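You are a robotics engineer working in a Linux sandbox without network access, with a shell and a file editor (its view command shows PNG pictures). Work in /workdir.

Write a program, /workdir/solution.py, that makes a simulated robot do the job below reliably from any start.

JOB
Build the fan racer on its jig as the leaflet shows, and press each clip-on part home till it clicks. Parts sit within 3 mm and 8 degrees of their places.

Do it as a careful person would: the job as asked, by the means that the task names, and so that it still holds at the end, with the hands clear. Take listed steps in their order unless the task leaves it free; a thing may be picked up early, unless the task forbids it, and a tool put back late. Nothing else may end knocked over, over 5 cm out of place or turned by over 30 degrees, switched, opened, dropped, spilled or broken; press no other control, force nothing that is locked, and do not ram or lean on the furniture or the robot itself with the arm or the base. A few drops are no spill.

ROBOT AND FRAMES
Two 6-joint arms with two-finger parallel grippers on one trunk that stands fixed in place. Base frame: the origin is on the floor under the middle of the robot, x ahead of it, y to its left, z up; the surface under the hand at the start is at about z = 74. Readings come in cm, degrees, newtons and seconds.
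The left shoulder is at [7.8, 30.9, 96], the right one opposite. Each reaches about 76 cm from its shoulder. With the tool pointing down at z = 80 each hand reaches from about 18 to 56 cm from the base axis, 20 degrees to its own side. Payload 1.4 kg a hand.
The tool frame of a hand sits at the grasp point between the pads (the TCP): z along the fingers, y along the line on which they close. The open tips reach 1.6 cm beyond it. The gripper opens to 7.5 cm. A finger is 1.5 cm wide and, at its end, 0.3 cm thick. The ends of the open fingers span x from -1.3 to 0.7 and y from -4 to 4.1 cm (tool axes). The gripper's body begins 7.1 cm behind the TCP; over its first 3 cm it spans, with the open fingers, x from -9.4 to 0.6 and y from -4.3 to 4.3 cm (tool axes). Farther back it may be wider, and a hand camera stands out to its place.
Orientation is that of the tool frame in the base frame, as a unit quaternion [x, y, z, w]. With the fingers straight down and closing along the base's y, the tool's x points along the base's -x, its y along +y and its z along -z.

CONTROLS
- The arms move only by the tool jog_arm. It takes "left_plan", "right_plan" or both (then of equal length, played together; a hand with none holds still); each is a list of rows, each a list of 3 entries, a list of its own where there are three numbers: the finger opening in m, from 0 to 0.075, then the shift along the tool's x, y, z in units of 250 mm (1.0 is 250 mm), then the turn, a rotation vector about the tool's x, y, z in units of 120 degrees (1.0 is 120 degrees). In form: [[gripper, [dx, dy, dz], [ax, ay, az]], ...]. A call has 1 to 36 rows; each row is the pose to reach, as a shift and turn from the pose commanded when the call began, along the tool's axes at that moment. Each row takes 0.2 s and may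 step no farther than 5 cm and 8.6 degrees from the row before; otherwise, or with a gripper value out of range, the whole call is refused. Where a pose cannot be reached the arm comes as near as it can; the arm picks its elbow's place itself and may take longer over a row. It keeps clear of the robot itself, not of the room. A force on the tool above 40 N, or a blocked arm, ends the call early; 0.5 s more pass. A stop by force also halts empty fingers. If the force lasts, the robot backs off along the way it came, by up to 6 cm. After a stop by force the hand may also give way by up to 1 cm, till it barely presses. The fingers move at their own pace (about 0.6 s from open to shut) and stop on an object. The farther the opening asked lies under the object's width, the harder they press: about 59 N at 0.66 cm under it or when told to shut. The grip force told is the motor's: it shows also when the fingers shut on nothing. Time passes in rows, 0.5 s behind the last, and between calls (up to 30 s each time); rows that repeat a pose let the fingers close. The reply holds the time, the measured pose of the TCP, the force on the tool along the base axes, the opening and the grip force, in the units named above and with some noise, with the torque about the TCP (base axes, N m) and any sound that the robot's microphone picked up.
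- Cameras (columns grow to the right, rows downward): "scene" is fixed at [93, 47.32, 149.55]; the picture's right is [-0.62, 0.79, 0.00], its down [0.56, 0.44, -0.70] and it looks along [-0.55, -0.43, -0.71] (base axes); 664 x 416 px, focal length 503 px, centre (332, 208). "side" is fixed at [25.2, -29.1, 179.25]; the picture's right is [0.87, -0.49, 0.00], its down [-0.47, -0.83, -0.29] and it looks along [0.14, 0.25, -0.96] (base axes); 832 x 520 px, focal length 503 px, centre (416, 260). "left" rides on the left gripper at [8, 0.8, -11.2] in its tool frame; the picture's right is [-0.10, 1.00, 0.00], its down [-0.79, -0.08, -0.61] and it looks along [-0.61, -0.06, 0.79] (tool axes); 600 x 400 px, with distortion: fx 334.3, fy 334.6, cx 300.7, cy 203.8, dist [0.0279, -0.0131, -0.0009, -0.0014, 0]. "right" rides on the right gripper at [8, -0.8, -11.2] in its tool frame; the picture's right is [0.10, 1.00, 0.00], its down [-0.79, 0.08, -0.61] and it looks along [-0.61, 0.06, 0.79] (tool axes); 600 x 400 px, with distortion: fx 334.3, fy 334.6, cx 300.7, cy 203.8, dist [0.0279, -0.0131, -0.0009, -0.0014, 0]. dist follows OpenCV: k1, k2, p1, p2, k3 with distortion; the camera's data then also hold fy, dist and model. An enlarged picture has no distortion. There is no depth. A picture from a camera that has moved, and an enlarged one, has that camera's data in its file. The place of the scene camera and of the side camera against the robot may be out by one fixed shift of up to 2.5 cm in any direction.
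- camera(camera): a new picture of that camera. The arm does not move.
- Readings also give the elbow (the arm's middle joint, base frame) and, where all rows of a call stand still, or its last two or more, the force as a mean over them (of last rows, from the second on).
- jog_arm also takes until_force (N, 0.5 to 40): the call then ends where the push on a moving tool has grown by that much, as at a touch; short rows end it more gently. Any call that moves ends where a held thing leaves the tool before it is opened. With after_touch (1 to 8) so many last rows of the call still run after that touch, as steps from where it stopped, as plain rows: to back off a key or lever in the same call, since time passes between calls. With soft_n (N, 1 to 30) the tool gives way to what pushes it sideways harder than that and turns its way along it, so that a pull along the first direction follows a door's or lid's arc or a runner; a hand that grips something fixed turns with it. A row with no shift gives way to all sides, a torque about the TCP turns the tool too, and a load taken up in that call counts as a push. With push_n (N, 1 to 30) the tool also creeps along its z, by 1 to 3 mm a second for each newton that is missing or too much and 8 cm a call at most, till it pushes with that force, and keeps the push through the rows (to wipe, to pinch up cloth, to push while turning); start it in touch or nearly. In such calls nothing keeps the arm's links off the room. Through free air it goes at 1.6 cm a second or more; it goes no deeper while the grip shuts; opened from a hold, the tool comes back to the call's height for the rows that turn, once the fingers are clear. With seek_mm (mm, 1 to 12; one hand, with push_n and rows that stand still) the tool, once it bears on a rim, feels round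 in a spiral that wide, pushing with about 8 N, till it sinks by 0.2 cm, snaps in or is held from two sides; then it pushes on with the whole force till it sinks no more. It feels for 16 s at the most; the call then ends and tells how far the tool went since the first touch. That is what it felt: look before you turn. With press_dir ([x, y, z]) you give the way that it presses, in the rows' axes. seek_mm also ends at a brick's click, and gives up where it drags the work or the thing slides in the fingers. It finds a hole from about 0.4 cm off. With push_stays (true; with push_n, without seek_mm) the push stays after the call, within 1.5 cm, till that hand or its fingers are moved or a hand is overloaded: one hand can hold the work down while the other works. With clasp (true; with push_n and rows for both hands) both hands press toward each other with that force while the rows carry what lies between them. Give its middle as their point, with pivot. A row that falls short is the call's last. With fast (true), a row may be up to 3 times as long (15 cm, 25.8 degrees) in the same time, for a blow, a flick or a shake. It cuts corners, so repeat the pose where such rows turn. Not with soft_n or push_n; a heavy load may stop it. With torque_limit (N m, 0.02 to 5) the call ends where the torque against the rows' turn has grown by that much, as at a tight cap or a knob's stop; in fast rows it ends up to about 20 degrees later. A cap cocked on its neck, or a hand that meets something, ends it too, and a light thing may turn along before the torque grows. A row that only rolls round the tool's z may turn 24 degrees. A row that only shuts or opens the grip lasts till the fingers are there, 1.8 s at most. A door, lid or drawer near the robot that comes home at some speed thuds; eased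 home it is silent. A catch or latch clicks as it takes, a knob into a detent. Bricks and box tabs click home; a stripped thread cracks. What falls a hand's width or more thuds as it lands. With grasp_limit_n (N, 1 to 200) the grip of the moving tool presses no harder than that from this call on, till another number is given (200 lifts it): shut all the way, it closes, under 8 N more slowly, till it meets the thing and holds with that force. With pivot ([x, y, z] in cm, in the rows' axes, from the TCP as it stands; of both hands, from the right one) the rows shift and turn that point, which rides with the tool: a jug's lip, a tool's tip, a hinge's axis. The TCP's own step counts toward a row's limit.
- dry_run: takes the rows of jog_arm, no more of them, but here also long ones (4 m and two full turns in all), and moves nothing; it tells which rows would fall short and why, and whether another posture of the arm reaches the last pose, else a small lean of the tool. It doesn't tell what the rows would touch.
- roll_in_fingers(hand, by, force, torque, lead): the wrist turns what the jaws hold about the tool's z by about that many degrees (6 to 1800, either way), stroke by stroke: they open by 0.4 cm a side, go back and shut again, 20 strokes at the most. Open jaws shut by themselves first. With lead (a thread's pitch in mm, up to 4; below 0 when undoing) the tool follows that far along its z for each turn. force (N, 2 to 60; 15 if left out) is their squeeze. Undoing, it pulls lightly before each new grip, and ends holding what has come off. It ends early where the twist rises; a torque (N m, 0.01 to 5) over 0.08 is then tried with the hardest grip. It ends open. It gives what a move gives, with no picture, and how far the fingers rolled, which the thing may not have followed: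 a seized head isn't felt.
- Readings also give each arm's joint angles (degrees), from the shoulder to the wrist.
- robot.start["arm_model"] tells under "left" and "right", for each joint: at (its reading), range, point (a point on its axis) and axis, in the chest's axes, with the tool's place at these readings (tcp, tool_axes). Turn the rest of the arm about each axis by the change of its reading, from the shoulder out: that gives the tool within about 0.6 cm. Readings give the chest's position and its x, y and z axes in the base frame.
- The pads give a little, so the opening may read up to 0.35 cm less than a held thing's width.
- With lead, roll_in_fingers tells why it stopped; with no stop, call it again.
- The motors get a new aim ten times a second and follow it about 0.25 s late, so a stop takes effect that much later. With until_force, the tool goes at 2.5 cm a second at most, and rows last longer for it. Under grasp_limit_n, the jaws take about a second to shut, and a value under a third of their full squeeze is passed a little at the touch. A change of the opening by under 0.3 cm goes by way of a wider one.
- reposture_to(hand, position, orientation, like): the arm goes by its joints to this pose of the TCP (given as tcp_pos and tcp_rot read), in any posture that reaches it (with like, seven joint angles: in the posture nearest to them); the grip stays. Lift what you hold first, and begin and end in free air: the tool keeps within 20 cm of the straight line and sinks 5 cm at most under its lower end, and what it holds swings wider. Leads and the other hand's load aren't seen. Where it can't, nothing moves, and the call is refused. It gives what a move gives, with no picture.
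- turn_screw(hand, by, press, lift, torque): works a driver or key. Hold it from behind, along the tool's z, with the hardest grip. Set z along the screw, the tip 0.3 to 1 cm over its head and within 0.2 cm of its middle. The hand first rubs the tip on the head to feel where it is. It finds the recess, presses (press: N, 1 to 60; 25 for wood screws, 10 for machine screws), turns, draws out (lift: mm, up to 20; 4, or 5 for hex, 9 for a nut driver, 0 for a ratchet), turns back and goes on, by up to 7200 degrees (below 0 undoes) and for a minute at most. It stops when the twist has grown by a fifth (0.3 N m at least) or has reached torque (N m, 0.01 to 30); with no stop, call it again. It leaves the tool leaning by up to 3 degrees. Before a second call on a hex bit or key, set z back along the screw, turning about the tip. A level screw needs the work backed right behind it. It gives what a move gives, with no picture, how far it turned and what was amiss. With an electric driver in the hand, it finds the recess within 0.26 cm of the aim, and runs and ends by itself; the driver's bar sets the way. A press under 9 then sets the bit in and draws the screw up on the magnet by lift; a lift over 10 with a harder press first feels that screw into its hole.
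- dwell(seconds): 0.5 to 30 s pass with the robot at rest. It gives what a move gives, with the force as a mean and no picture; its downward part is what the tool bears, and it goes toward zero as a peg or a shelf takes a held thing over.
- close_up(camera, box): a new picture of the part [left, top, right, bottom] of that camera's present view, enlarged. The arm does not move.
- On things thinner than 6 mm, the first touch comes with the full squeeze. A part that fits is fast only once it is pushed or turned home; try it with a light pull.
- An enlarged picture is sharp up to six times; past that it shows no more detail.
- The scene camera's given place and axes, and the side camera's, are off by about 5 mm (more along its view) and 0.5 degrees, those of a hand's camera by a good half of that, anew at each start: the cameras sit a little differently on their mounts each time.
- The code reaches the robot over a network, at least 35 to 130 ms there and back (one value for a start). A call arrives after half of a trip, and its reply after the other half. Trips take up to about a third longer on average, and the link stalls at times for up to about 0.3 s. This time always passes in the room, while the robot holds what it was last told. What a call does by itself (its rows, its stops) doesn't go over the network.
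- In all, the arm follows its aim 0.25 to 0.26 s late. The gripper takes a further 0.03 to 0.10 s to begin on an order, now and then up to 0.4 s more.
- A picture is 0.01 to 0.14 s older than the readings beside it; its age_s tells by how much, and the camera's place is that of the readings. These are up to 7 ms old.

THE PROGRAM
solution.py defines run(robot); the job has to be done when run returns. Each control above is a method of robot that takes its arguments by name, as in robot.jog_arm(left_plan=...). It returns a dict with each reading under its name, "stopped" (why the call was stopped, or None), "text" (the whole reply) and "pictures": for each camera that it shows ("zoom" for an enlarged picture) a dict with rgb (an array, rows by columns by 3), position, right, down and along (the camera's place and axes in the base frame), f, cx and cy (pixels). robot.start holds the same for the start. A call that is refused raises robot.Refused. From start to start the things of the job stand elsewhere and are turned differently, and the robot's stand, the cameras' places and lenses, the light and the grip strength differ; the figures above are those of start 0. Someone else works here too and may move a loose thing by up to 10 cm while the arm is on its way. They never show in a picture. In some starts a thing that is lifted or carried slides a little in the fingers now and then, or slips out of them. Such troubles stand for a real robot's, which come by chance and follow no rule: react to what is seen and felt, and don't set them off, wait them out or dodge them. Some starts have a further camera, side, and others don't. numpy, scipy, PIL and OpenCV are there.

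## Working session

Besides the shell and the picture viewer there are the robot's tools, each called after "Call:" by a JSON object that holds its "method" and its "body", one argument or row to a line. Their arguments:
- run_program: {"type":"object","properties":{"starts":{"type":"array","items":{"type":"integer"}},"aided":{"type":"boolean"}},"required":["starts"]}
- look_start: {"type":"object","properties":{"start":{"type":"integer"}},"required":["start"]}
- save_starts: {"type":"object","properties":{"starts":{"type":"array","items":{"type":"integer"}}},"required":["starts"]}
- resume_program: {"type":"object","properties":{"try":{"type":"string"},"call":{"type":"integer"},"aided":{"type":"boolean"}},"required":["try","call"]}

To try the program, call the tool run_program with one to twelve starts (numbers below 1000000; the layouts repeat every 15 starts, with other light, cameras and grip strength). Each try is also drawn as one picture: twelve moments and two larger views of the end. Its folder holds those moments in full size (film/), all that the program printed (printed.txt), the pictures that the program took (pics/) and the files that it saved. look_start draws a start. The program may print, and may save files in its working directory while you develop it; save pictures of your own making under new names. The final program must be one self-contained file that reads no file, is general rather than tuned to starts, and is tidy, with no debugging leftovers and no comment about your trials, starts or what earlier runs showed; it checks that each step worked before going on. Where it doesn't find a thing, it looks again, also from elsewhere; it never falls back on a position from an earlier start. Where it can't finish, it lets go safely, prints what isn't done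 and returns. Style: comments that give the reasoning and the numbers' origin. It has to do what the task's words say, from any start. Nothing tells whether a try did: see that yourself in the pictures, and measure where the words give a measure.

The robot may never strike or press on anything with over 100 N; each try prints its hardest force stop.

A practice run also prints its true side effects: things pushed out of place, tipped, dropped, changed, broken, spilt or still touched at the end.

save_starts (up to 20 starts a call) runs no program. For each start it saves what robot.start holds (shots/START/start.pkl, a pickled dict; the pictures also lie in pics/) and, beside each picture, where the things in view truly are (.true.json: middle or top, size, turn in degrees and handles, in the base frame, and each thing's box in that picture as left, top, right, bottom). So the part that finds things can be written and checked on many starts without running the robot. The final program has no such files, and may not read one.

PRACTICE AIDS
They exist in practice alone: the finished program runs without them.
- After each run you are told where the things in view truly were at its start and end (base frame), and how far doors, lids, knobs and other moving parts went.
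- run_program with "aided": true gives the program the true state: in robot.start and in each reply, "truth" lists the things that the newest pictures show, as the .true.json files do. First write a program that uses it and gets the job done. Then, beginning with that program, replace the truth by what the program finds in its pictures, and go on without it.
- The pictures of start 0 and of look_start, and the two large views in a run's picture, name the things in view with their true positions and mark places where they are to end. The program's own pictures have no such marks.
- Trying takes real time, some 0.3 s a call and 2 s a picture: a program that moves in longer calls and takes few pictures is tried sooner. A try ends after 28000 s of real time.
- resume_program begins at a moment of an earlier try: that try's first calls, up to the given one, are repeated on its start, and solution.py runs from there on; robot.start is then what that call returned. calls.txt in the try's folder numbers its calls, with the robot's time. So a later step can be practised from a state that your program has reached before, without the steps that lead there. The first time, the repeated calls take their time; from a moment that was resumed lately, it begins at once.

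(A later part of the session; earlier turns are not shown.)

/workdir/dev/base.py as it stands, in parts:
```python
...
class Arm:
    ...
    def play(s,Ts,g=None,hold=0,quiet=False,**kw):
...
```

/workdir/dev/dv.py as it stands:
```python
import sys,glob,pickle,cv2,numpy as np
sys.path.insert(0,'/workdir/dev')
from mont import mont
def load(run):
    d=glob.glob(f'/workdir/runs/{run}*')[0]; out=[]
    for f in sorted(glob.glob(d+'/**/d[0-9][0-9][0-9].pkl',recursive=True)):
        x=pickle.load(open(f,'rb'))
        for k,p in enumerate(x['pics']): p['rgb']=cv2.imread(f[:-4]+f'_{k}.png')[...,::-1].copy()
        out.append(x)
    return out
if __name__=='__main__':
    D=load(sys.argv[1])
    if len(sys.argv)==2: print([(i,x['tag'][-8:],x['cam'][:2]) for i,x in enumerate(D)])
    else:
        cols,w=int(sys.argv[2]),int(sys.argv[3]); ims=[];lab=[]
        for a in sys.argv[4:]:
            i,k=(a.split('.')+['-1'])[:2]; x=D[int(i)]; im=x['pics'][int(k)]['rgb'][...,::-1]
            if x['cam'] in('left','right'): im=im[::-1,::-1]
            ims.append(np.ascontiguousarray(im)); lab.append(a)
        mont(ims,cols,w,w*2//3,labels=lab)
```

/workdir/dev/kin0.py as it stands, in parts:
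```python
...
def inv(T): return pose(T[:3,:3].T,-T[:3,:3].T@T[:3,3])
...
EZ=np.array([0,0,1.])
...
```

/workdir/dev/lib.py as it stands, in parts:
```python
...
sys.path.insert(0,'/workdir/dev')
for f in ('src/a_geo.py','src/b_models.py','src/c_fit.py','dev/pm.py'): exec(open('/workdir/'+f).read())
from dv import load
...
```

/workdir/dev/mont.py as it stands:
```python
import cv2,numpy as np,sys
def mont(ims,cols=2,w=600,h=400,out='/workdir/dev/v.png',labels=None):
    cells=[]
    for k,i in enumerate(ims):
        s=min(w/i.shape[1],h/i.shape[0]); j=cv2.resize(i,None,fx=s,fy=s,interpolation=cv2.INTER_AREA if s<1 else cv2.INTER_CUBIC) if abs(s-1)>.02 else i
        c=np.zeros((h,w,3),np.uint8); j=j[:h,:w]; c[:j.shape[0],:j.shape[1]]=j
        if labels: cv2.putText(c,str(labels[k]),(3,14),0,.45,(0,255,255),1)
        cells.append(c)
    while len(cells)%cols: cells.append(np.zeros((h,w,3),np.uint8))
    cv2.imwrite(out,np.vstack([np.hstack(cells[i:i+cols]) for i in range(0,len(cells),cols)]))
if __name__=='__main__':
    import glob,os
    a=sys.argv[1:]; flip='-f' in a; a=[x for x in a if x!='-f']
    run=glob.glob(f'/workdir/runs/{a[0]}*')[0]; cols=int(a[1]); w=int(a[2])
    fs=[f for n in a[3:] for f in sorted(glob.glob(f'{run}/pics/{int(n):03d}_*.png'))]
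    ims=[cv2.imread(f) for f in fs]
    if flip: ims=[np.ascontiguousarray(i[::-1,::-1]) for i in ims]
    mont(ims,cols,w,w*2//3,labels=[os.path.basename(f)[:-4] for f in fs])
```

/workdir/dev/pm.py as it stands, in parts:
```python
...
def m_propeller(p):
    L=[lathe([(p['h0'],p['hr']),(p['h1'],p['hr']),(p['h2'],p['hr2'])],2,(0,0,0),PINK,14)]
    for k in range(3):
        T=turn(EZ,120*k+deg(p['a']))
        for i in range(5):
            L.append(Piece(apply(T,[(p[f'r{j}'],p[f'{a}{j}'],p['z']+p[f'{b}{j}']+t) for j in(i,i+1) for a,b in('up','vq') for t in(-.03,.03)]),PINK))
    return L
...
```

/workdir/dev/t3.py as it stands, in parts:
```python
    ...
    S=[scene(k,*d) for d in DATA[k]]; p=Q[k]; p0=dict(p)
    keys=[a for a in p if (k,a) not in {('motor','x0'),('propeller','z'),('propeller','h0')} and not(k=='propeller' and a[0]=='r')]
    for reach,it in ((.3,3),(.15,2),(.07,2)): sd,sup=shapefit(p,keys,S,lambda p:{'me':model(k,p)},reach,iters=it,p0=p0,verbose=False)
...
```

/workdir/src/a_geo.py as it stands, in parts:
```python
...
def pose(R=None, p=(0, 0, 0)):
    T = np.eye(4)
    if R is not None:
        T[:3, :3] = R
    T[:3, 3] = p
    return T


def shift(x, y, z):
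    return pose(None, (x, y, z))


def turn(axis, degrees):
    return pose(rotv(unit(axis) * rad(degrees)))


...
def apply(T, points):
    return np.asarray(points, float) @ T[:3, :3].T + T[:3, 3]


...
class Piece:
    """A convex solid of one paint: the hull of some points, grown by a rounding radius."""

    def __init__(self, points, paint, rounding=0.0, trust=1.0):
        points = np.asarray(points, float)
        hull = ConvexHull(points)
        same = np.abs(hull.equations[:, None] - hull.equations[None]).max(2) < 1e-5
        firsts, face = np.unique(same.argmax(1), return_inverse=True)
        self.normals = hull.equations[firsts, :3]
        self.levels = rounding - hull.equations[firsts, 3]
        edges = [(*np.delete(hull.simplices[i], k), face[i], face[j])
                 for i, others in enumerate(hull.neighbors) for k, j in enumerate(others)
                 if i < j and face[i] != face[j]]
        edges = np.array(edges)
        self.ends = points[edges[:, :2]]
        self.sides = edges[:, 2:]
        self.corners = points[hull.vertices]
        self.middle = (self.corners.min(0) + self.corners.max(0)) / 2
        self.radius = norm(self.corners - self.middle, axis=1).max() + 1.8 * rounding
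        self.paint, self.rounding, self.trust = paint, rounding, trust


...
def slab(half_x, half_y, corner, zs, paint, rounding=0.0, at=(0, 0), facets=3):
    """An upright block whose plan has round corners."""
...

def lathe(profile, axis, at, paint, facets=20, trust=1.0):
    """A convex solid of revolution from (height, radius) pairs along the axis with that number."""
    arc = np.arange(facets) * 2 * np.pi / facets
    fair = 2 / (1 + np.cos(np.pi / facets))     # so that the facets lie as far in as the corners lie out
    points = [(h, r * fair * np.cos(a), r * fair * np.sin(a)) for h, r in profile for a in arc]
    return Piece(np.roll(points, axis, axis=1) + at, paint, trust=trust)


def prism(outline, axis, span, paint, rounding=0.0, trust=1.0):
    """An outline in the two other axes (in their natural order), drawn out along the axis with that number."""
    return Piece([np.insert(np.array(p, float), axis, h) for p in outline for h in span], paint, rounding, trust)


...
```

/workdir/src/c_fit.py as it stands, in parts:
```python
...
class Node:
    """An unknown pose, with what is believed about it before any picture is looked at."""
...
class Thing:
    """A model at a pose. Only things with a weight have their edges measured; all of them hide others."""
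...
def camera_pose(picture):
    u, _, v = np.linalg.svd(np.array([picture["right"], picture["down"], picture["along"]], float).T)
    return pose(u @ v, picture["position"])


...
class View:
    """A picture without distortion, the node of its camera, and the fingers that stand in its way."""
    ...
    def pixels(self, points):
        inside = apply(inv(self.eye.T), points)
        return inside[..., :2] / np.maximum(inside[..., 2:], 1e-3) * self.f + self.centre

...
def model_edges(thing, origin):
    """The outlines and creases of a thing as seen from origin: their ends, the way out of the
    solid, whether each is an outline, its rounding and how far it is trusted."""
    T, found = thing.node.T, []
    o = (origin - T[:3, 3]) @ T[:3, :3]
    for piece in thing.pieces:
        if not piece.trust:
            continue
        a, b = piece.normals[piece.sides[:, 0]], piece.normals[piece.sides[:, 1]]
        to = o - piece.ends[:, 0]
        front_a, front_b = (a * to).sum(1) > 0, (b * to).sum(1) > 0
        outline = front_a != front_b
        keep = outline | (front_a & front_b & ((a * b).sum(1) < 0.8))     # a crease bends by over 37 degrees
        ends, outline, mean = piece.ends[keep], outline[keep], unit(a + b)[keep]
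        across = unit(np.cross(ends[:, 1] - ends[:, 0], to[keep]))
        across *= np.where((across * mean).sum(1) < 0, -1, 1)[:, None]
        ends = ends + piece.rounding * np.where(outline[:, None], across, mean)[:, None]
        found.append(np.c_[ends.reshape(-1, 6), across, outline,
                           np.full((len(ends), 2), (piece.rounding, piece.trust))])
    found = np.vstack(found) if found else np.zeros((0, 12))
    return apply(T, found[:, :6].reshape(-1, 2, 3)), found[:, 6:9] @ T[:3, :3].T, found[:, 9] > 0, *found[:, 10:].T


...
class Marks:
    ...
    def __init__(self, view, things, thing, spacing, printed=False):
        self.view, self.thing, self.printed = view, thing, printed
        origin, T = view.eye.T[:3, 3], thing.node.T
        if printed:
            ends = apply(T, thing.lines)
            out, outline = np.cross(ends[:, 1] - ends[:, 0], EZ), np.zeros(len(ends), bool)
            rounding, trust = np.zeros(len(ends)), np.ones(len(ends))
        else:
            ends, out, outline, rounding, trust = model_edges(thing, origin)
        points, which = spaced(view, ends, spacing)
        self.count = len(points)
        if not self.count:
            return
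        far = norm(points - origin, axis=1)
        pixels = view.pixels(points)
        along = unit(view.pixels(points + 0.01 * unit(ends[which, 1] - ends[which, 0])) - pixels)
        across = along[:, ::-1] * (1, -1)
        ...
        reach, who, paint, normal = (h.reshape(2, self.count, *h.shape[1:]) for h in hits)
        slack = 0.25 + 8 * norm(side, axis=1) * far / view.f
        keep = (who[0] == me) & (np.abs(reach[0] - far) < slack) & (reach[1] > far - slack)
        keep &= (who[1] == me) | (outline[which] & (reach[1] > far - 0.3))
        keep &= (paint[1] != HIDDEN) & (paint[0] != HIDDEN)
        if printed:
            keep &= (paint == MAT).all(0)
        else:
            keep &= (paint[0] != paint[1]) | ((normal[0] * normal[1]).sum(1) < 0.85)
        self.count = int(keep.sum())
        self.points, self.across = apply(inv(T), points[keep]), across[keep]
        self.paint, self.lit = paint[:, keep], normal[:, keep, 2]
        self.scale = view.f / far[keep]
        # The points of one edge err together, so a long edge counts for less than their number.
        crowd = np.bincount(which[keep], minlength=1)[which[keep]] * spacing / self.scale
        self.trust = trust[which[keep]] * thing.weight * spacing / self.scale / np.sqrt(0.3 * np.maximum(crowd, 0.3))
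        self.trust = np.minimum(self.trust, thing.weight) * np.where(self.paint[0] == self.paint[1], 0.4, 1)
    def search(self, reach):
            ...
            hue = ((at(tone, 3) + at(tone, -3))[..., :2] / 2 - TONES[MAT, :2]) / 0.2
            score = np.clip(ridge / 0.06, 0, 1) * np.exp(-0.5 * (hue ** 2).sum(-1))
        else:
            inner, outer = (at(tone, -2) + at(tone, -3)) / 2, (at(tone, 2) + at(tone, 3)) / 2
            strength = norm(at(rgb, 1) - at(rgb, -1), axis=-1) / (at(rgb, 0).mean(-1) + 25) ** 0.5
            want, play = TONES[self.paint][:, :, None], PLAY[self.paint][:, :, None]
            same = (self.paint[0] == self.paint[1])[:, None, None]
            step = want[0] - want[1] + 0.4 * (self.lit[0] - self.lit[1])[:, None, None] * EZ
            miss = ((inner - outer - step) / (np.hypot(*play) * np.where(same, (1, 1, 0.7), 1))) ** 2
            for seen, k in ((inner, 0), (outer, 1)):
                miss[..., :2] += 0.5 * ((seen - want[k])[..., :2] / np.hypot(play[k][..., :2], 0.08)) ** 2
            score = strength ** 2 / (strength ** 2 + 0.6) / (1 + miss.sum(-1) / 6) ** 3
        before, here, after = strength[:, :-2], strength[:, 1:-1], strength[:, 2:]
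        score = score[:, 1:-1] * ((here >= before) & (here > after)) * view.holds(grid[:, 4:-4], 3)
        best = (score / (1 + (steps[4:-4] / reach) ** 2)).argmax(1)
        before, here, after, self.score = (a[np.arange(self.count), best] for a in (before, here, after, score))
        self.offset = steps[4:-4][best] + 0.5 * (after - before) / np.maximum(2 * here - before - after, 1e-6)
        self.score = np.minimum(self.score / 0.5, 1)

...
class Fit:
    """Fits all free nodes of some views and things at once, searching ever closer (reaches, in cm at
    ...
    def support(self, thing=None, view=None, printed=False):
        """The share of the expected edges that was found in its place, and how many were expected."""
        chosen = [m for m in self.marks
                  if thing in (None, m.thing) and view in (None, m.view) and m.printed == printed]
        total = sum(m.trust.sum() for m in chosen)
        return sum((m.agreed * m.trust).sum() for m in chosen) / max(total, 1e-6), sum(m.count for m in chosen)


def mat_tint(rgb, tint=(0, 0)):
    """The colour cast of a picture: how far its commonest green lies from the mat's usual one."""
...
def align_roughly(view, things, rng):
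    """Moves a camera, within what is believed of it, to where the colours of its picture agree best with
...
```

```bash
cd /workdir; cat > src/b_models.py <<'E'

# ---------------------------------------------------------------------------------------------
# Models
# ---------------------------------------------------------------------------------------------
# Each paint's usual tone in the pictures (log red/green, log blue/green, log brightness), and how much
# each of the three varies with light and shade.
PAINTS = dict(
    MAT=((-0.23, -0.19, 4.32), (0.05, 0.04, 0.35)), WOOD=((0.17, -0.29, 4.86), (0.07, 0.09, 0.4)),
    BOARD=((0.25, -0.38, 4.1), (0.07, 0.07, 0.6)), WHITE=((0.05, -0.08, 5.05), (0.05, 0.05, 0.4)),
    LABEL=((0.08, -0.16, 5.1), (0.05, 0.05, 0.4)), COPPER=((0.54, -0.46, 4.3), (0.1, 0.1, 0.4)),
    BRASS=((0.2, -0.45, 4.5), (0.07, 0.12, 0.4)), BLACK=((0.0, -0.04, 3.7), (0.07, 0.06, 0.55)),
    BLUE=((-0.43, 0.38, 4.3), (0.12, 0.07, 0.5)), ORANGE=((0.66, -0.76, 4.3), (0.1, 0.17, 0.4)),
    RED=((1.02, -0.16, 4.0), (0.17, 0.08, 0.5)), YELLOW=((0.21, -1.18, 4.66), (0.05, 0.2, 0.35)),
    PINK=((0.49, 0.07, 5.0), (0.1, 0.05, 0.35)), STEEL=((-0.02, -0.06, 4.6), (0.09, 0.09, 0.55)),
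    CHROME=((-0.2, -0.2, 4.05), (0.18, 0.1, 0.5)), PRINT=((-0.28, 0.22, 4.4), (0.26, 0.2, 0.5)),
    HIDDEN=((0.03, -0.07, 3.8), (0.07, 0.07, 0.55)), ROOM=((0.05, -0.08, 4.6), (0.25, 0.25, 0.9)))
(MAT, WOOD, BOARD, WHITE, LABEL, COPPER, BRASS, BLACK, BLUE, ORANGE, RED, YELLOW, PINK, STEEL, CHROME, PRINT,
 HIDDEN, ROOM) = range(len(PAINTS))
TONES, PLAY = np.array(list(PAINTS.values())).swapaxes(0, 1)
E
python - <<'E'
import json
Q=json.load(open('/workdir/dev/Q.json'))
Q['wheels']=dict(r=1.86,y0=2.61,y1=3.47,ch=.04)
Q['propeller']=dict(a=3.07-.17,hr=.55,h1=.85,h2=1.,hr2=.4,**{f'{k}{i}':v for i,row in enumerate(((.4,.2,-.2,.25,-.25),(1.,.7,-.7,.33,-.33),(1.6,1.05,-1.05,.36,-.36),(2.2,1.15,-1.15,.35,-.35),(2.8,.95,-.95,.3,-.3),(3.35,.4,-.4,.12,-.12))) for k,v in zip('ruvpq',row)})
json.dump(Q,open('/workdir/dev/Q.json','w'))
E
sed -i "s/not(k=='propeller' and a\[0\]=='r')/not(k=='propeller' and (a=='a' or a[0]=='r' and a!='r5'))/" dev/t3.py
export OMP_NUM_THREADS=1 OPENBLAS_NUM_THREADS=1; (time python dev/t3.py wheels battery keeper bumper lamp strap jumper clamp > /tmp/a.txt 2>&1 &  time python dev/t3.py motor fin pylon guard propeller > /tmp/b.txt 2>&1; wait); cat /tmp/a.txt /tmp/b.txt | grep -v ' 00[567]' | grep -v '^\['
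python - <<'E'
import cv2,numpy as np
r=lambda k:cv2.imread(f'/workdir/dev/fit_{k}.png')
cv2.imwrite('/workdir/dev/v.png',np.vstack([r('battery')[:333],r('wheels')[:333],r('propeller')[:333]]))
E
```

```text
wheels r=1.84 y0=2.61 y1=3.47 ar=0.15 ch=0.02 [0.41 0.43]
battery x0=-2.43~0.05 x1=2.11~0.05 y=1.32 h=1.67 b0=-1.11~0.05 b1=1.67~0.05 tx=2.46~0.05 ty=0.67 tr=0.14 tr2=0.36 [0.59]
keeper x=1.39 y=1.40 h=1.54 g=0.25 gh=1.38 [0.51 0.46]
bumper x=1.21 y=2.89 c=0.82 h=1.25 py=1.90 pr=0.24 ph=0.56~0.05 ph2=0.75 pr2=0.12 [0.27]
lamp r=0.76 h=0.94 r1=0.71 z1=1.05~0.29 r2=0.71 z2=1.26~0.07 r3=0.60 z3=1.62 r4=0.25~0.30 z4=1.77~0.30 z5=1.82~0.30 [0.29 0.28]
strap x=0.80 y=2.41 h=2.15 yi=1.46 hi=1.80 [0.47]
jumper x=0.71 y=1.30 h=1.96 c=0.35 [0.38]
clamp x=0.90 y=2.10 h=2.97 hi=2.67 yi=1.76 [0.42 0.39]
motor r=1.38 x1=1.87 br=0.49 b0=-2.18 b1=2.12 sr=0.12 s1=3.28 tz=0.95 tx=-2.48 tw=0.24 [0.38 0.4 ]
fin x=1.06 y=0.80 h=1.15 c=0.33~0.04 t=0.09 ax=-0.91 bx=0.90~0.04 cx=2.37 cz=3.40~0.05 dx=2.39 dz=7.22~0.04 ex=0.35 ez=7.24~0.04 fx=-0.89 fz=4.39~0.06 [0.26]
pylon bx=1.80 by=1.29 bh=1.15 nx=1.18 ny=0.82 nh=2.63 t0=-2.27 t1=2.26 ty=1.74 th=2.99 wt=0.31 wh=4.00 wv=3.77~0.04 wtt=0.17 et=0.41 eh=3.72 ev=3.10~0.15 ett=0.17 lc=-0.01 ll=1.25 ly=2.10 l0=2.37~0.04 l1=2.83 ei=0.92 ej=4.02 ek=3.81 [0.3  0.23]
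guard x=0.59 R=3.97 Ri=3.71 z=4.39 fy=2.41 fh=1.07 fx=0.59 sx=0.13 sw=0.09 m1=2.35 m0=2.24 i1=0.97 i0=0.70 sa=0.00 [0.35 0.33]
propeller hr=0.61 h1=0.59~0.09 h2=1.00 hr2=0.52 u0=0.32~0.03 v0=0.19~0.05 p0=0.13~0.03 q0=-0.08~0.06 u1=0.98~0.09 v1=-0.47 p1=0.12~0.04 q1=-0.42~0.03 u2=1.17~0.22 v2=-0.47 p2=0.14~0.13 q2=-0.36 u3=1.44~0.06 v3=-0.61~0.12 p3=0.59~0.03 q3=-0.64~0.13 u4=1.10~0.05 v4=-0.76~0.22 p4=0.34 q4=-0.60~0.11 r5=3.21 u5=0.80~0.09 v5=-0.16~0.26 p5=-0.04~0.04 q5=-0.56~0.16 [0.1  0.08]
real	0m51.829s
user	0m47.856s
sys	0m0.889s

real	1m11.194s
user	1m52.645s
sys	0m1.699s
```

View /workdir/dev/v.png

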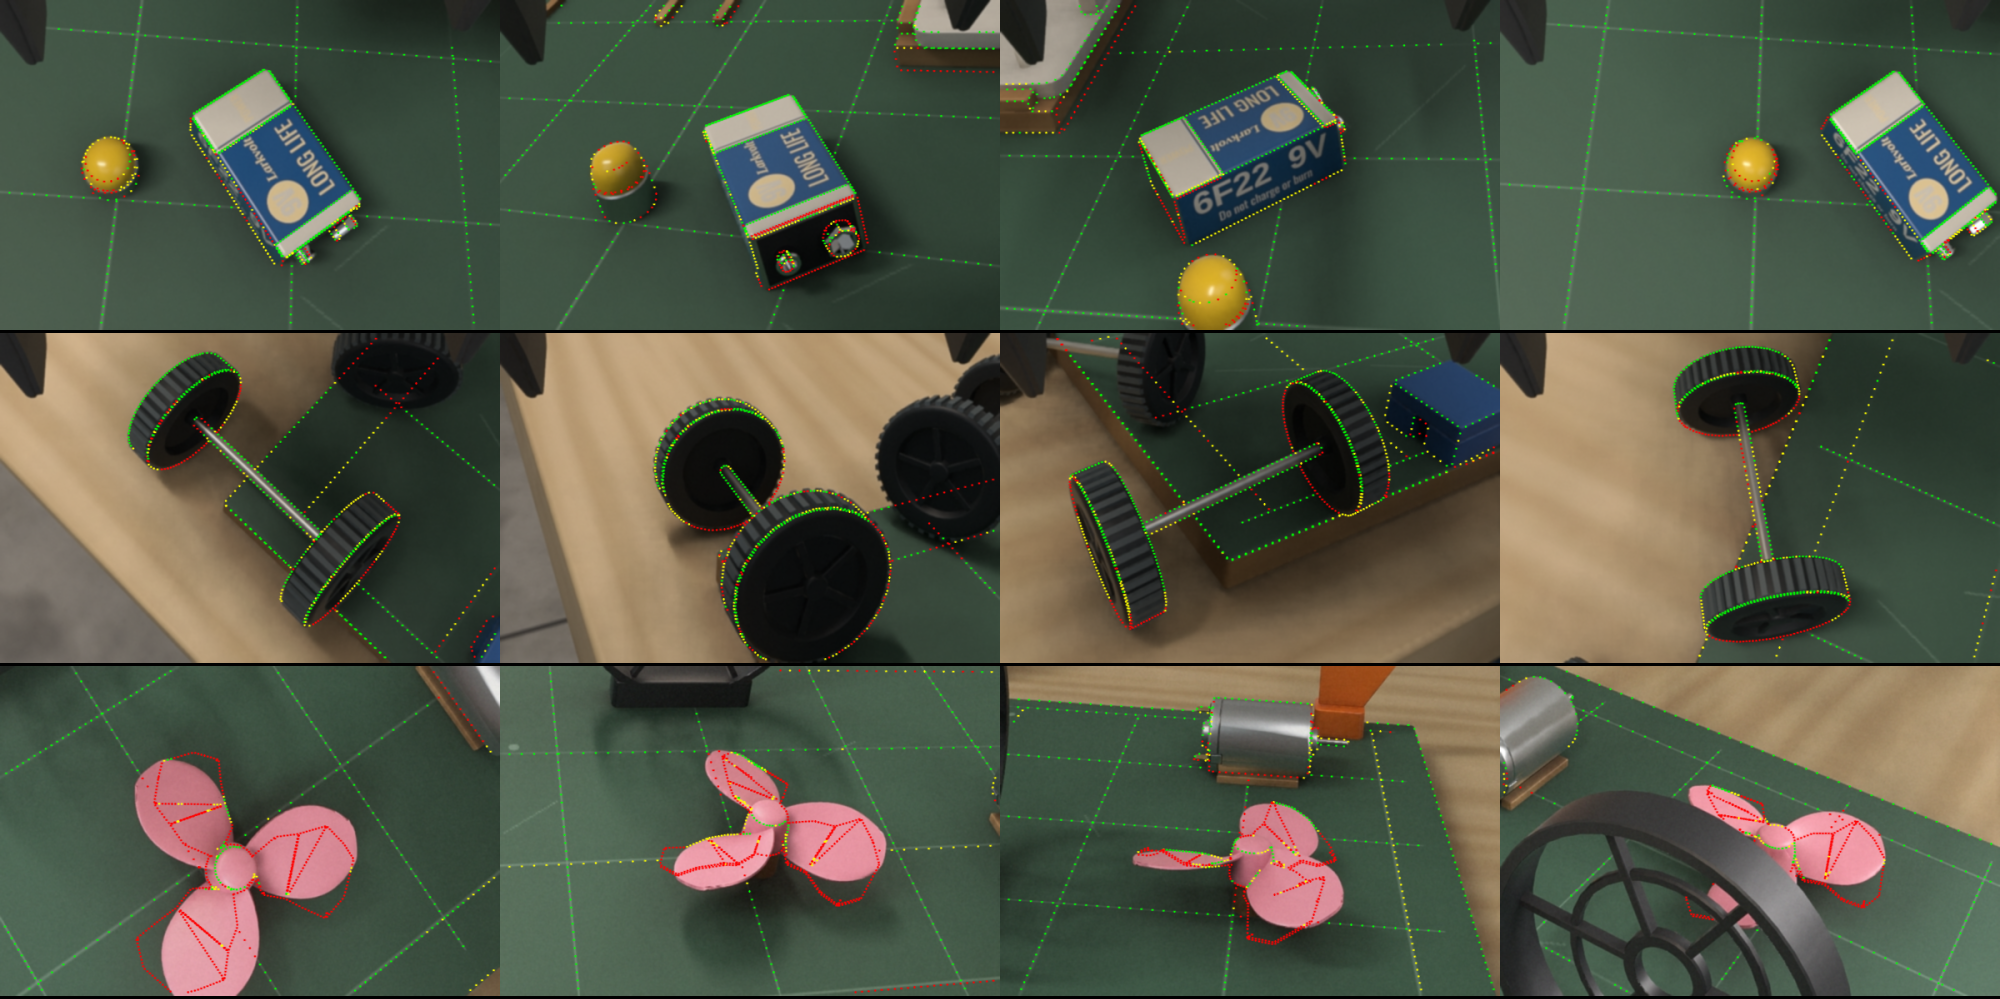

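```bash
cd /workdir; python - <<'E'
import json
Q=json.load(open('/workdir/dev/Q.json'))
Q['propeller']['a']=3.2
json.dump(Q,open('/workdir/dev/Q.json','w'))
s=open('src/a_geo.py').read()
s=s.replace('''    """A convex solid of one paint: the hull of some points, grown by a rounding radius."""

    def __init__(self, points, paint, rounding=0.0, trust=1.0):''','''    """A convex solid of one paint: the hull of some points, grown by a rounding radius. A smooth one
    stands for a curved surface and shows no creases."""

    def __init__(self, points, paint, rounding=0.0, trust=1.0, smooth=False):''')
s=s.replace("self.paint, self.rounding, self.trust = paint, rounding, trust","self.paint, self.rounding, self.trust, self.smooth = paint, rounding, trust, smooth")
s=s.replace("def lathe(profile, axis, at, paint, facets=20, trust=1.0):","def lathe(profile, axis, at, paint, facets=20, trust=1.0, smooth=False):").replace("+ at, paint, trust=trust)","+ at, paint, trust=trust, smooth=smooth)")
open('src/a_geo.py','w').write(s)
s=open('src/c_fit.py').read()
s=s.replace("keep = outline | (front_a & front_b & ((a * b).sum(1) < 0.8))     # a crease bends by over 37 degrees","crease = front_a & front_b & ((a * b).sum(1) < 0.8) & (not piece.smooth)     # it bends by over 37 degrees\n        keep = outline | crease")
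s=s.replace("np.full((len(ends), 2), (piece.rounding, piece.trust))])","np.full((len(ends), 3), (piece.smooth, piece.rounding, piece.trust))])").replace("np.zeros((0, 12))","np.zeros((0, 13))")
s=s.replace("return apply(T, found[:, :6].reshape(-1, 2, 3)), found[:, 6:9] @ T[:3, :3].T, found[:, 9] > 0, *found[:, 10:].T","ends, out = apply(T, found[:, :6].reshape(-1, 2, 3)), found[:, 6:9] @ T[:3, :3].T\n    return ends, out, *(found[:, 9:11].T > 0), *found[:, 11:].T")
s=s.replace("solid, whether each is an outline, its rounding","solid, whether each is an outline, whether it is smooth, its rounding")
s=s.replace("            rounding, trust = np.zeros(len(ends)), np.ones(len(ends))","            smooth, rounding, trust = outline, np.zeros(len(ends)), np.ones(len(ends))").replace("ends, out, outline, rounding, trust = model_edges","ends, out, outline, smooth, rounding, trust = model_edges")
s=s.replace("keep &= (paint[0] != paint[1]) | ((normal[0] * normal[1]).sum(1) < 0.85)","keep &= (paint[0] != paint[1]) | (((normal[0] * normal[1]).sum(1) < 0.85) & ~smooth[which])")
open('src/c_fit.py','w').write(s)
s=open('dev/pm.py').read()
s=s.replace("for t in(-.03,.03)]),PINK))","for t in(-.03,.03)]),PINK,smooth=True))")
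open('dev/pm.py','w').write(s)
E
python dev/t3.py propeller | grep -v ' 00[567]'; python - <<'E'
import cv2,numpy as np
cv2.imwrite('/workdir/dev/v.png',cv2.imread(f'/workdir/dev/fit_propeller.png'))
E
```

```text
propeller hr=0.55 h1=0.99 h2=1.00~0.30 hr2=0.40~0.30 u0=0.60 v0=-0.41~0.06 p0=0.38 q0=-0.29~0.09 u1=1.04 v1=-0.77 p1=0.40 q1=-0.38 u2=1.30 v2=-0.96 p2=0.39 q2=-0.38 u3=1.35 v3=-1.00 p3=0.37 q3=-0.36 u4=1.16 v4=-0.80 p4=0.29 q4=-0.30 r5=3.39 u5=0.70 v5=-0.23 p5=0.15 q5=-0.12 [0.31 0.24]
[ 0.    -0.     0.     0.007  0.024  0.001] [ 45.977 -30.476  76.201]
[-0.001 -0.001 -0.     0.015  0.017  0.   ] [ 50.985 -25.483  76.2  ]
```

View /workdir/dev/v.png

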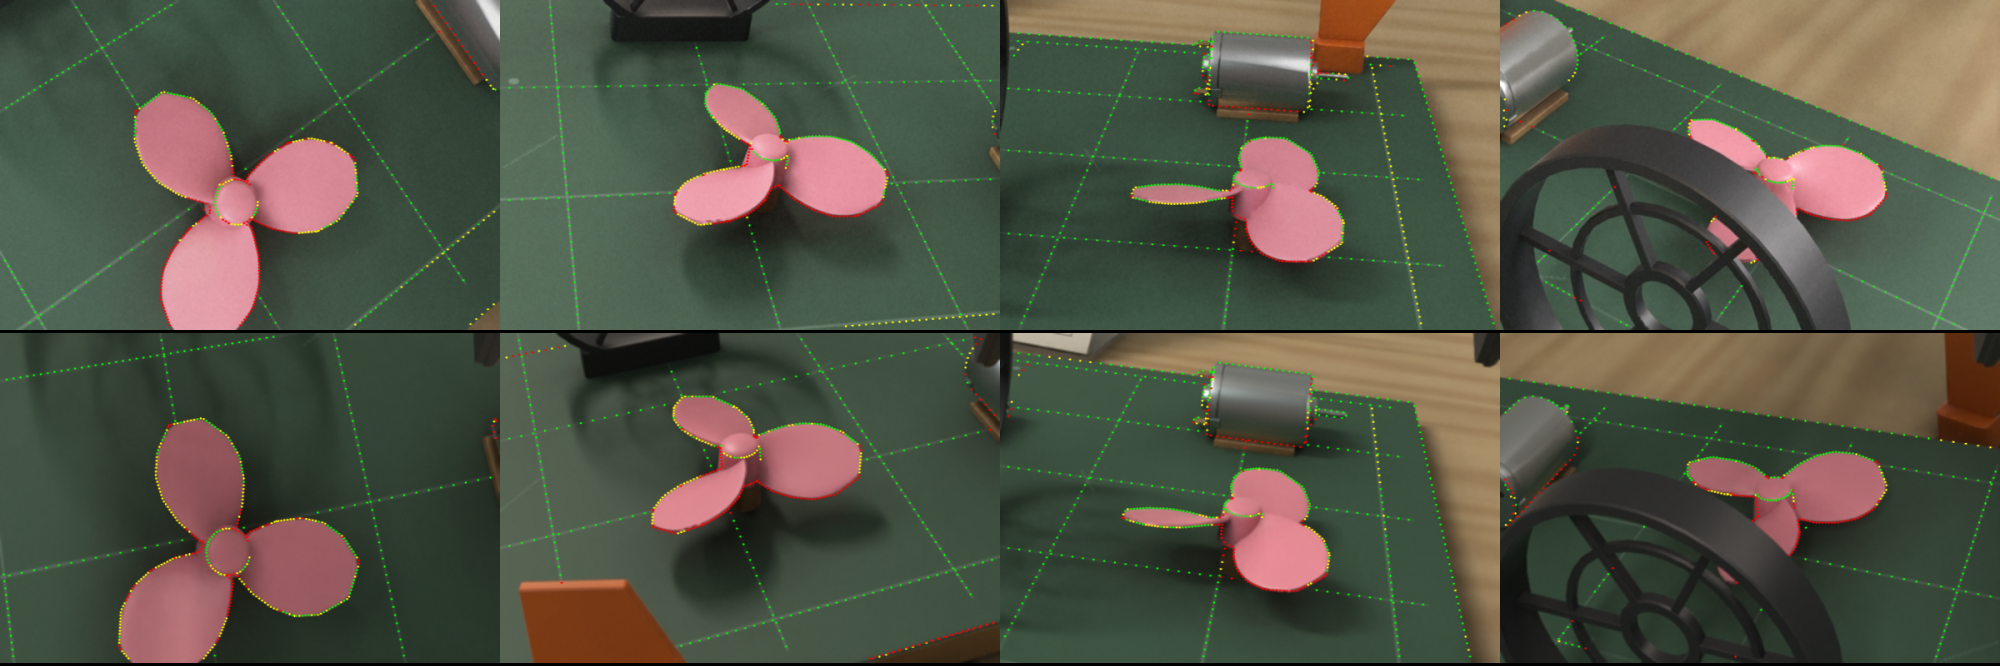

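```bash
cd /workdir; cat >> src/b_models.py <<'E'

# All sizes below were measured by fitting these shapes to close views of the kit. A part's frame is the
# one it has on the car: x toward the rear, z up, the origin in the middle of its underside.
BOTH = (-1, 1)
TABLE_Z, MAT_Z, PLATE_Z = 74.0, 75.2, 76.6
MAT_HALF = np.array([15.95, 36.9])
AXLES = (-9.0, 2.0)
WHEEL, MOTOR_RADIUS, GUARD_MIDDLE = 1.86, 1.38, 4.39


def peg(x, y, paint=WHITE, z=0.0, tall=0.8):
    return lathe([(z, 0.245), (z + tall - 0.18, 0.245), (z + tall, 0.12)], 2, (x, y, 0), paint, 12)


def wall(inner, out, thick, tall, axis, span, paint, lip=0.17, slope=0.23):
    """An upright wall whose inner top edge is chamfered; out is 1 or -1, tall its two heights."""
    foot, top = tall
    section = ((0, foot), (thick, foot), (thick, top), (thick - lip, top), (0, top - slope))
    return prism([(inner + out * u, z) for u, z in section], axis, span, paint)


def mat_model():
    """The mat with its label and rails on the table. The origin is the middle of its top."""
    xs, ys = np.outer(MAT_HALF, BOTH)
    pieces = [box(xs, ys, (-0.03, 0), MAT), box(xs, ys, (-1.2, -0.03), BOARD, trust=0),
              box((-15.54, -13.55), (-7.45, 7.45), (-0.02, 0.005), LABEL),
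              box((-19, 70), (-75, 60), (-3, -1.2), WOOD, trust=0)]
    return pieces + [box((4.74, 12.3), (y - 0.21, y + 0.21), (0, 0.37), BOARD, trust=0.5) for y in (21.21, 23.73, 29.74, 32.28)]


def chassis_model():
    """The chassis on its jig. The origin is the middle of the plate's top."""
    pieces = [slab(13.42, 2.41, 0.53, (-0.58, 0), WHITE, 0.04), box((-14, 14), (-2.4, 2.4), (-1.4, -0.58), BOARD, trust=0.3)]
    pieces += [peg(x, 0) for x in (4.6, 6.6, 11.5, 12.55)]
    for s in BOTH:
        pieces.append(box((s * 13.45, s * 14.02), (-1.61, 1.61), (-0.58, -0.17), BOARD, 0.03, 0.5))
        pieces += [box((x - 0.9, x + 0.9), (s * 2.44, s * 3.0), (-1.4, -0.17), BOARD, 0.03, 0.5) for x in (-3.7, 7.8)]
        pieces += [peg(-12.4, s * 0.9), peg(-4.5, s * 1.93), peg(-0.7, s * 0.7, BRASS), peg(10, s * 2.0)]
        pieces.append(box((-2.03, 4.39), (s * 0.51, s * 0.89), (-0.1, 0.005), COPPER))
        for a in AXLES:
            pieces += [peg(a + s * 0.9, 0), box((a - 0.18, a + 0.18), (s * 1.7, s * 2.31), (0, 0.44), WHITE)]
            pieces += [wall(a + t * 0.18, t, 0.48, (0, 1.2), 1, (s * 1.7, s * 2.31), WHITE, 0.23, 0.36) for t in BOTH]
        end = -4.525 + s * 2.475     # the battery's bay
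        pieces.append(wall(end, s, 0.31, (0, 0.7), 1, (-1.35, 1.35), WHITE))
        pieces += [wall(t * 1.35, t, 0.31, (0, 0.7), 0, (end + s * 0.31, end - s * 0.6), WHITE) for t in BOTH]
    return pieces


def wheels_model():
    """Its origin is the middle of the axle."""
    tyres = [lathe([(s * 2.61, WHEEL), (s * 3.47, WHEEL)], 1, (0, 0, 0), BLACK, 24) for s in BOTH]
    return tyres + [lathe([(-2.61, 0.15), (2.61, 0.15)], 1, (0, 0, 0), STEEL, 10)]


def battery_model():
    top, inside = (1.56, 1.684), (-1.29, 1.29)
    return [box((-2.43, 2.11), (-1.32, 1.32), (0, 1.68), PRINT, 0.1),
            box((-2.4, -1.11), inside, top, WHITE, 0.05), box((1.67, 2.08), inside, top, WHITE, 0.05),
            box((2, 2.114), (-1.22, 1.22), (0.1, 1.58), BLACK, trust=0),
            box((-2.434, -2.3), (-1.22, 1.22), (0.1, 1.58), CHROME, trust=0),
            *(lathe([(2.11, r), (2.44, r)], 0, (0, y, 0.84), STEEL, 8, 0.2) for y, r in ((-0.65, 0.27), (0.65, 0.37)))]


def bridge(half_x, half_y, tall, inner, under, paint):
    """A bar on two legs."""
    xs = (-half_x, half_x)
    legs = [box(xs, (s * inner, s * half_y), (0, under + 0.1), paint, 0.05) for s in BOTH]
    return [box(xs, (-half_y, half_y), (under, tall), paint, 0.05)] + legs


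def keeper_model():
    legs = [box((s * 0.25, s * 1.395), (-1.4, 1.4), (0, 0.95), BLUE, 0.06) for s in BOTH]
    return [box((-1.395, 1.395), (-1.4, 1.4), (0.85, 1.49), BLUE, 0.06)] + legs


def bumper_model():
    return [slab(1.2, 2.89, 0.82, (0, 1.25), ORANGE, 0.06)] + [peg(0, s * 1.9, ORANGE, 1.25, 0.75) for s in BOTH]


def lamp_model():
    dome = [(0.95, 0.71), (1.26, 0.7), (1.6, 0.59), (1.78, 0.33)]
    return [lathe([(0, 0.75), (0.95, 0.75)], 2, (0, 0, 0), CHROME), lathe(dome, 2, (0, 0, 0), YELLOW, smooth=True)]


def pylon_model():
    pieces = [slab(1.8, 1.29, 0.25, (0, 1.15), ORANGE, 0.06, facets=2),
              box((-1.17, 1.17), (-0.84, 0.84), (1.05, 2.7), ORANGE, 0.08), box((-2.26, 2.26), (-1.74, 1.74), (2.63, 3.0), ORANGE)]
    for s in BOTH:
        pieces += [wall(s * 1.43, s, 0.31, (3.0, 4.0), 0, (-2.26, 2.26), ORANGE),
                   wall(s * 1.95, s, 0.31, (3.0, 3.55), 1, (-1.43, 1.43), ORANGE),
                   box((-1.25, 1.25), (s * 1.74, s * 2.1), (2.75, 3.05), ORANGE, trust=0.3)]
        pieces += [wall(t * 0.93, t, 0.32, (3.05, 4.0), 1, (s * 1.74, s * 2.1), ORANGE, 0.1) for t in BOTH]
    return pieces


def motor_model():
    """Its origin is the middle of the can; the shaft points along x."""
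    r, at = MOTOR_RADIUS, (0, 0, 0)
    return [lathe([(-1.885, r - 0.06), (-1.825, r), (1.825, r), (1.885, r - 0.06)], 0, at, STEEL, 24),
            lathe([(-2.16, 0.49), (2.14, 0.49)], 0, at, STEEL, 12), lathe([(2.14, 0.115), (3.3, 0.115)], 0, at, STEEL, 10)]


def propeller_model():
    """Its z runs along the hub, from the mouth of the hole to the nose. A station of a blade is its
    radius, its two edges and their heights."""
    stations = ((0.4, 0.5, -0.4, 0.88, 0.2), (1.0, 1.04, -0.77, 0.9, 0.12), (1.6, 1.3, -0.96, 0.89, 0.12),
                (2.2, 1.35, -1.0, 0.87, 0.14), (2.8, 1.16, -0.8, 0.79, 0.2), (3.39, 0.7, -0.23, 0.65, 0.38))
    rims = np.array([[(r, y, z + skin) for y, z in ((a, za), (b, zb)) for skin in (-0.03, 0.03)] for r, a, b, za, zb in stations])
    blades = [Piece(apply(turn(EZ, angle), rims[k:k + 2].reshape(-1, 3)), PINK, smooth=True)
              for angle in (63.3, 183.3, 303.3) for k in range(len(rims) - 1)]
    return [lathe([(0, 0.6), (0.9, 0.56), (1.0, 0.45)], 2, (0, 0, 0), PINK, 14)] + blades


def guard_model():
    """The spokes lie in its rear face."""
    def ring(radii, xs, count, trust):
        fair, step = 2 / (1 + np.cos(np.pi / count)), 2 * np.pi / count
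        return [prism([(fair * r * np.sin(a), GUARD_MIDDLE - fair * r * np.cos(a)) for r in radii for a in (k * step, (k + 1) * step)],
                      0, xs, BLACK, trust=trust) for k in range(count)]

    rear = (0.3, 0.59)
    spoke = np.array([(0, r, w) for r in (0.95, 3.72) for w in (-0.09, 0.09)])
    spokes = [prism(apply(turn(EX, 60 * k), spoke)[:, 1:] + (0, GUARD_MIDDLE), 0, rear, BLACK, trust=0.3) for k in range(6)]
    rings = ring((3.71, 3.97), (-0.59, 0.59), 24, 1) + ring((2.15, 2.33), rear, 12, 0.2) + ring((0.72, 0.96), rear, 8, 0.2)
    return [box((-0.59, 0.59), (-2.41, 2.41), (0, 1.07), BLACK, 0.04)] + rings + spokes


def fin_model():
    blade = [(-0.9, 1.1), (0.9, 1.1), (2.38, 3.4), (2.38, 7.25), (0.35, 7.25), (-0.9, 4.37)]
    return [slab(1.06, 0.8, 0.32, (0, 1.15), ORANGE, 0.06, facets=2), prism(blade, 1, (-0.1, 0.1), ORANGE)]


SHAPES = dict(
    wheels=wheels_model(), keeper=keeper_model(), battery=battery_model(), bumper=bumper_model(), lamp=lamp_model(),
    jumper=[slab(0.7, 1.3, 0.35, (0, 1.97), RED, 0.1)], strap=bridge(0.8, 2.41, 2.15, 1.46, 1.8, BLACK),
    pylon=pylon_model(), motor=motor_model(), clamp=bridge(0.9, 2.1, 2.97, 1.76, 2.67, BLUE),
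    propeller=propeller_model(), guard=guard_model(), fin=fin_model())
MAT_SHAPE, CHASSIS_SHAPE = mat_model(), chassis_model()
MAT_LINES = np.array([[(x, -36, 0), (x, 36, 0)] for x in range(-15, 16, 5)] + [[(-15, y, 0), (15, y, 0)] for y in range(-35, 36, 5)], float)
CHASSIS_ON_MAT = shift(4.52, 0.02, PLATE_Z - MAT_Z) @ turn(EZ, -90)
E
python - <<'E'
s=open('/workdir/src/c_fit.py').read()
old=s[s.index("            miss = ((inner - outer - step)"):s.index("            score = strength ** 2 / (strength")]
new='''            bleed = 0.2 * norm(step[..., :2], axis=-1, keepdims=True)     # a bright paint tints its neighbour
            miss = ((inner - outer - step) / (np.hypot(*play) * np.where(same, (1, 1, 0.7), 1) + bleed)) ** 2
            for seen, k in ((inner, 0), (outer, 1)):
                miss[..., :2] += 0.5 * ((seen - want[k])[..., :2] / (np.hypot(play[k][..., :2], 0.06) + bleed)) ** 2
'''
s=s.replace(old,new)
open('/workdir/src/c_fit.py','w').write(s)
E
cat > dev/lib.py <<'E'
import os
os.environ['OMP_NUM_THREADS']=os.environ['OPENBLAS_NUM_THREADS']='1'
import sys,pickle,json,glob
sys.path.insert(0,'/workdir/dev')
for f in sorted(glob.glob('/workdir/src/*.py')): exec(compile(open(f).read(),f,'exec'))
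from dv import load
from mont import mont
np.set_printoptions(suppress=True,precision=3,linewidth=170)
def meas(r,side): return pose(Rotation.from_quat(r[side+'_tcp_rot']).as_matrix(),r[side+'_tcp_pos'])
def draw(view,fit,scale=1,flip=None,crop=None):
    im=np.clip(view.rgb[...,::-1],0,255).astype(np.uint8)
    if scale!=1: im=cv2.resize(im,None,fx=scale,fy=scale,interpolation=cv2.INTER_CUBIC)
    im=np.ascontiguousarray(im)
    for m in (fit.marks if fit else []):
        if m.view is view:
            px=view.pixels(apply(m.thing.node.T,m.points))*scale
            for p,a in zip(px,m.agreed):
                c=(0,255,0) if a>.4 else (0,255,255) if a>.1 else (0,0,255)
                cv2.circle(im,tuple(np.round((p-.5)*8).astype(int)),5 if scale<1.5 else 8,c,-1,cv2.LINE_AA,3)
    if crop is not None:
        c=(np.array(crop)*scale).astype(int); im=im[max(0,c[1]):c[3],max(0,c[0]):c[2]]
    if (view.hand is not None) if flip is None else flip: im=np.ascontiguousarray(im[::-1,::-1])
    return im
def truths(s):
    seen={}
    for f in glob.glob(f'/workdir/shots/{s%15}/pics/*.true.json'):
        for t in json.load(open(f))['things']: seen[(t['name'],tuple(t['centre']))]=t
    return [t for k,t in sorted(seen.items())]
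def matpose(s):
    g=[t for t in truths(s) if t['name']=='fan guard'][0]['centre']; return shift(g[0]+.48,g[1]+21.98,75.2)
def kindof(name): return 'wheels' if 'wheel' in name else name.split()[-1]
def tpose(t,M=None):
    k=kindof(t['name'])
    if k=='motor': return M@shift(10.0,-30.37,1.38)@turn(EZ,-90)
    if k=='propeller': return M@shift(.5,-30.47,1.0)@turn(EZ,-90)
    c=np.vstack([q.corners for q in SHAPES[k]]); mid=(c.min(0)+c.max(0))/2
    T=shift(*t['centre'])@turn(EZ,t['yaw'])@shift(*-mid)
    if k!='wheels' and t['tilt']==0: T[2,3]=t['foot_top_z'][0]
    return T
def oldfingers(w):
    L=[]
    for s in(-1,1):
        for prof in ([(1.6,-.6,.3),(-1.1,-3.4,.75)],[(-1.1,-3.4,.75),(-6.,-8.5,2.9),(-7.5,-9.4,2.9)]):
            L.append(Piece([(x,s*(w/2+y),z) for z,xb,t in prof for x in(xb,.65) for y in(0,t)],HIDDEN,.12,0))
    return L+[box((-9.4,.7),(-4.8,4.8),(-11,-6.9),HIDDEN,trust=0)]
def mkviews(x,cm=1.,degrees=4):
    cam=x['cam']; T=camera_pose(x['pics'][0]); eye=Node(T,cm,degrees); hand=None
    if cam in('left','right'): hand=(oldfingers(x['r'][cam+'_width']),inv(T)@meas(x['r'],cam))
    return [View(p,eye,hand=hand) for p in x['pics']]
def trueworld(s):
    M=matpose(s); th=[Thing(MAT_SHAPE,M,lines=MAT_LINES),Thing(CHASSIS_SHAPE,M@CHASSIS_ON_MAT)]
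    for t in truths(s):
        k=kindof(t['name'])
        if t['tilt']==0 or k=='motor': th.append(Thing(SHAPES[k],tpose(t,M),.7))
    return th
rng=np.random.default_rng(0)
def locate(V,th,fine=True):
    t=mat_tint(V[0].rgb)
    for v in V: v.tint=np.r_[t,0]
    align_roughly(V[0],th,rng); f=Fit(V[:1],th,(1.2,.7,.4,.25))
    if fine: f=Fit(V,th,(.25,.12,.08))
    return f
E
cat > dev/t5.py <<'E'
exec(open('/workdir/dev/lib.py').read())
out={}
for run,s in eval(sys.argv[1]):
    D=load(run); th=trueworld(s); R=[]
    for i,x in enumerate(D):
        if x['cam'] not in('left','right'): continue
        V=mkviews(x,1.,3); f=locate(V,th); e=V[0].eye; G=gap(e.T,e.prior)
        sd=np.sqrt(np.diag(e.spread))
        R.append(dict(i=i,side=x['cam'],tag=x['tag'],r=x['r'],read=e.prior,true=e.T,spread=e.spread,sup=f.support()[0],psup=f.support(printed=True)[0]))
    pickle.dump(R,open(f'/workdir/dev/cam_{run}.pkl','wb'))
    print(run,np.round([r['sup'] for r in R],2),np.round([r['psup'] for r in R],2))
E
(python dev/t5.py "[('005',0),('008',0)]" > /tmp/a.txt 2>&1 & python dev/t5.py "[('007_start2',2),('007_start10',10),('006_start8',8)]" > /tmp/b.txt 2>&1; wait); cat /tmp/a.txt /tmp/b.txt; python - <<'E'
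import pickle,numpy as np
st=pickle.load(open('/workdir/shots/0/start.pkl','rb'))
for j in st['arm_model']['left']['joints'] if 'joints' in st['arm_model']['left'] else [st['arm_model']['left']]: print(j)
E
```

```text
005 [0.65 0.61 0.64 0.59 0.65 0.68 0.62 0.41 0.52 0.61 0.67 0.49 0.59 0.6  0.56 0.57 0.58 0.65 0.63 0.58 0.57 0.59 0.72 0.65 0.63 0.58 0.63 0.6  0.57 0.54 0.6  0.56 0.61
 0.59 0.61 0.6  0.64 0.6  0.7  0.47 0.42 0.5  0.65 0.5  0.02] [0.82 0.6  0.74 0.83 0.66 0.73 0.67 0.62 0.3  0.64 0.69 0.43 0.81 0.74 0.66 0.75 0.73 0.63 0.77 0.65 0.55 0.82 0.77 0.62 0.84 0.7  0.72 0.76 0.79 0.71 0.79 0.67 0.56
 0.81 0.72 0.66 0.86 0.66 0.76 0.78 0.69 0.81 0.68 0.37 0.  ]
008 [0.6  0.03 0.57 0.54 0.52 0.52 0.03 0.03 0.03 0.03 0.01 0.15 0.01 0.01 0.01 0.58 0.57 0.56 0.56 0.57 0.57 0.57 0.57 0.57 0.57 0.57 0.57] [0.76 0.06 0.74 0.74 0.74 0.73 0.04 0.07 0.04 0.05 0.07 0.07 0.07 0.07 0.05 0.69 0.7  0.7  0.7  0.69 0.69 0.7  0.7  0.71 0.7  0.69 0.7 ]
007_start2 [0.54 0.51 0.58 0.52 0.6  0.54 0.64 0.57 0.66 0.59 0.61 0.63 0.63 0.51 0.56 0.6 ] [0.81 0.68 0.75 0.85 0.78 0.68 0.72 0.8  0.83 0.73 0.64 0.7  0.83 0.63 0.67 0.81]
007_start10 [0.51 0.47 0.5  0.62 0.48 0.41 0.5  0.49 0.66 0.43 0.57 0.57 0.5  0.41 0.48 0.54] [0.78 0.58 0.69 0.91 0.73 0.53 0.57 0.66 0.73 0.75 0.65 0.76 0.77 0.55 0.65 0.86]
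006_start8 [0.62 0.42 0.52 0.51 0.53 0.42 0.48 0.53 0.55 0.49 0.54 0.52 0.5  0.53 0.57 0.62 0.56 0.63] [0.83 0.68 0.76 0.81 0.79 0.55 0.68 0.77 0.72 0.62 0.54 0.58 0.78 0.68 0.71 0.83 0.68 0.7 ]
{'at': [-27.22, 5.61, 0.0, 92.96, 81.38, 90.82, -27.0], 'range': [[-148.0, 173.0], [-88.0, 118.0], [0.0, 0.0], [2.0, 175.0], [-88.0, 88.0], [2.0, 178.0], [-118.0, 118.0]], 'point': [[6.0, 30.0, -4.09], [7.78, 30.91, 0.0], [7.78, 30.91, 0.0], [10.08, 32.09, 26.27], [32.41, 43.59, 28.56], [35.93, 45.4, 21.16], [32.4, 43.64, 17.63]], 'axis': [[0.0, 0.0, -1.0], [-0.4575, 0.8892, 0.0], [0.0, 0.0, 0.0], [-0.4575, 0.8892, 0.0], [-0.4575, 0.8892, 0.0], [0.8892, 0.4575, 0.0009], [0.0058, -0.0131, 0.9999]], 'slides': [False, False, False, False, False, False, False], 'tcp': [27.92, 43.79, 4.55], 'tool_axes': [[-1.0, -0.0039, 0.0057], [-0.0038, 0.9999, 0.0132], [-0.0058, 0.0131, -0.9999]]}
```

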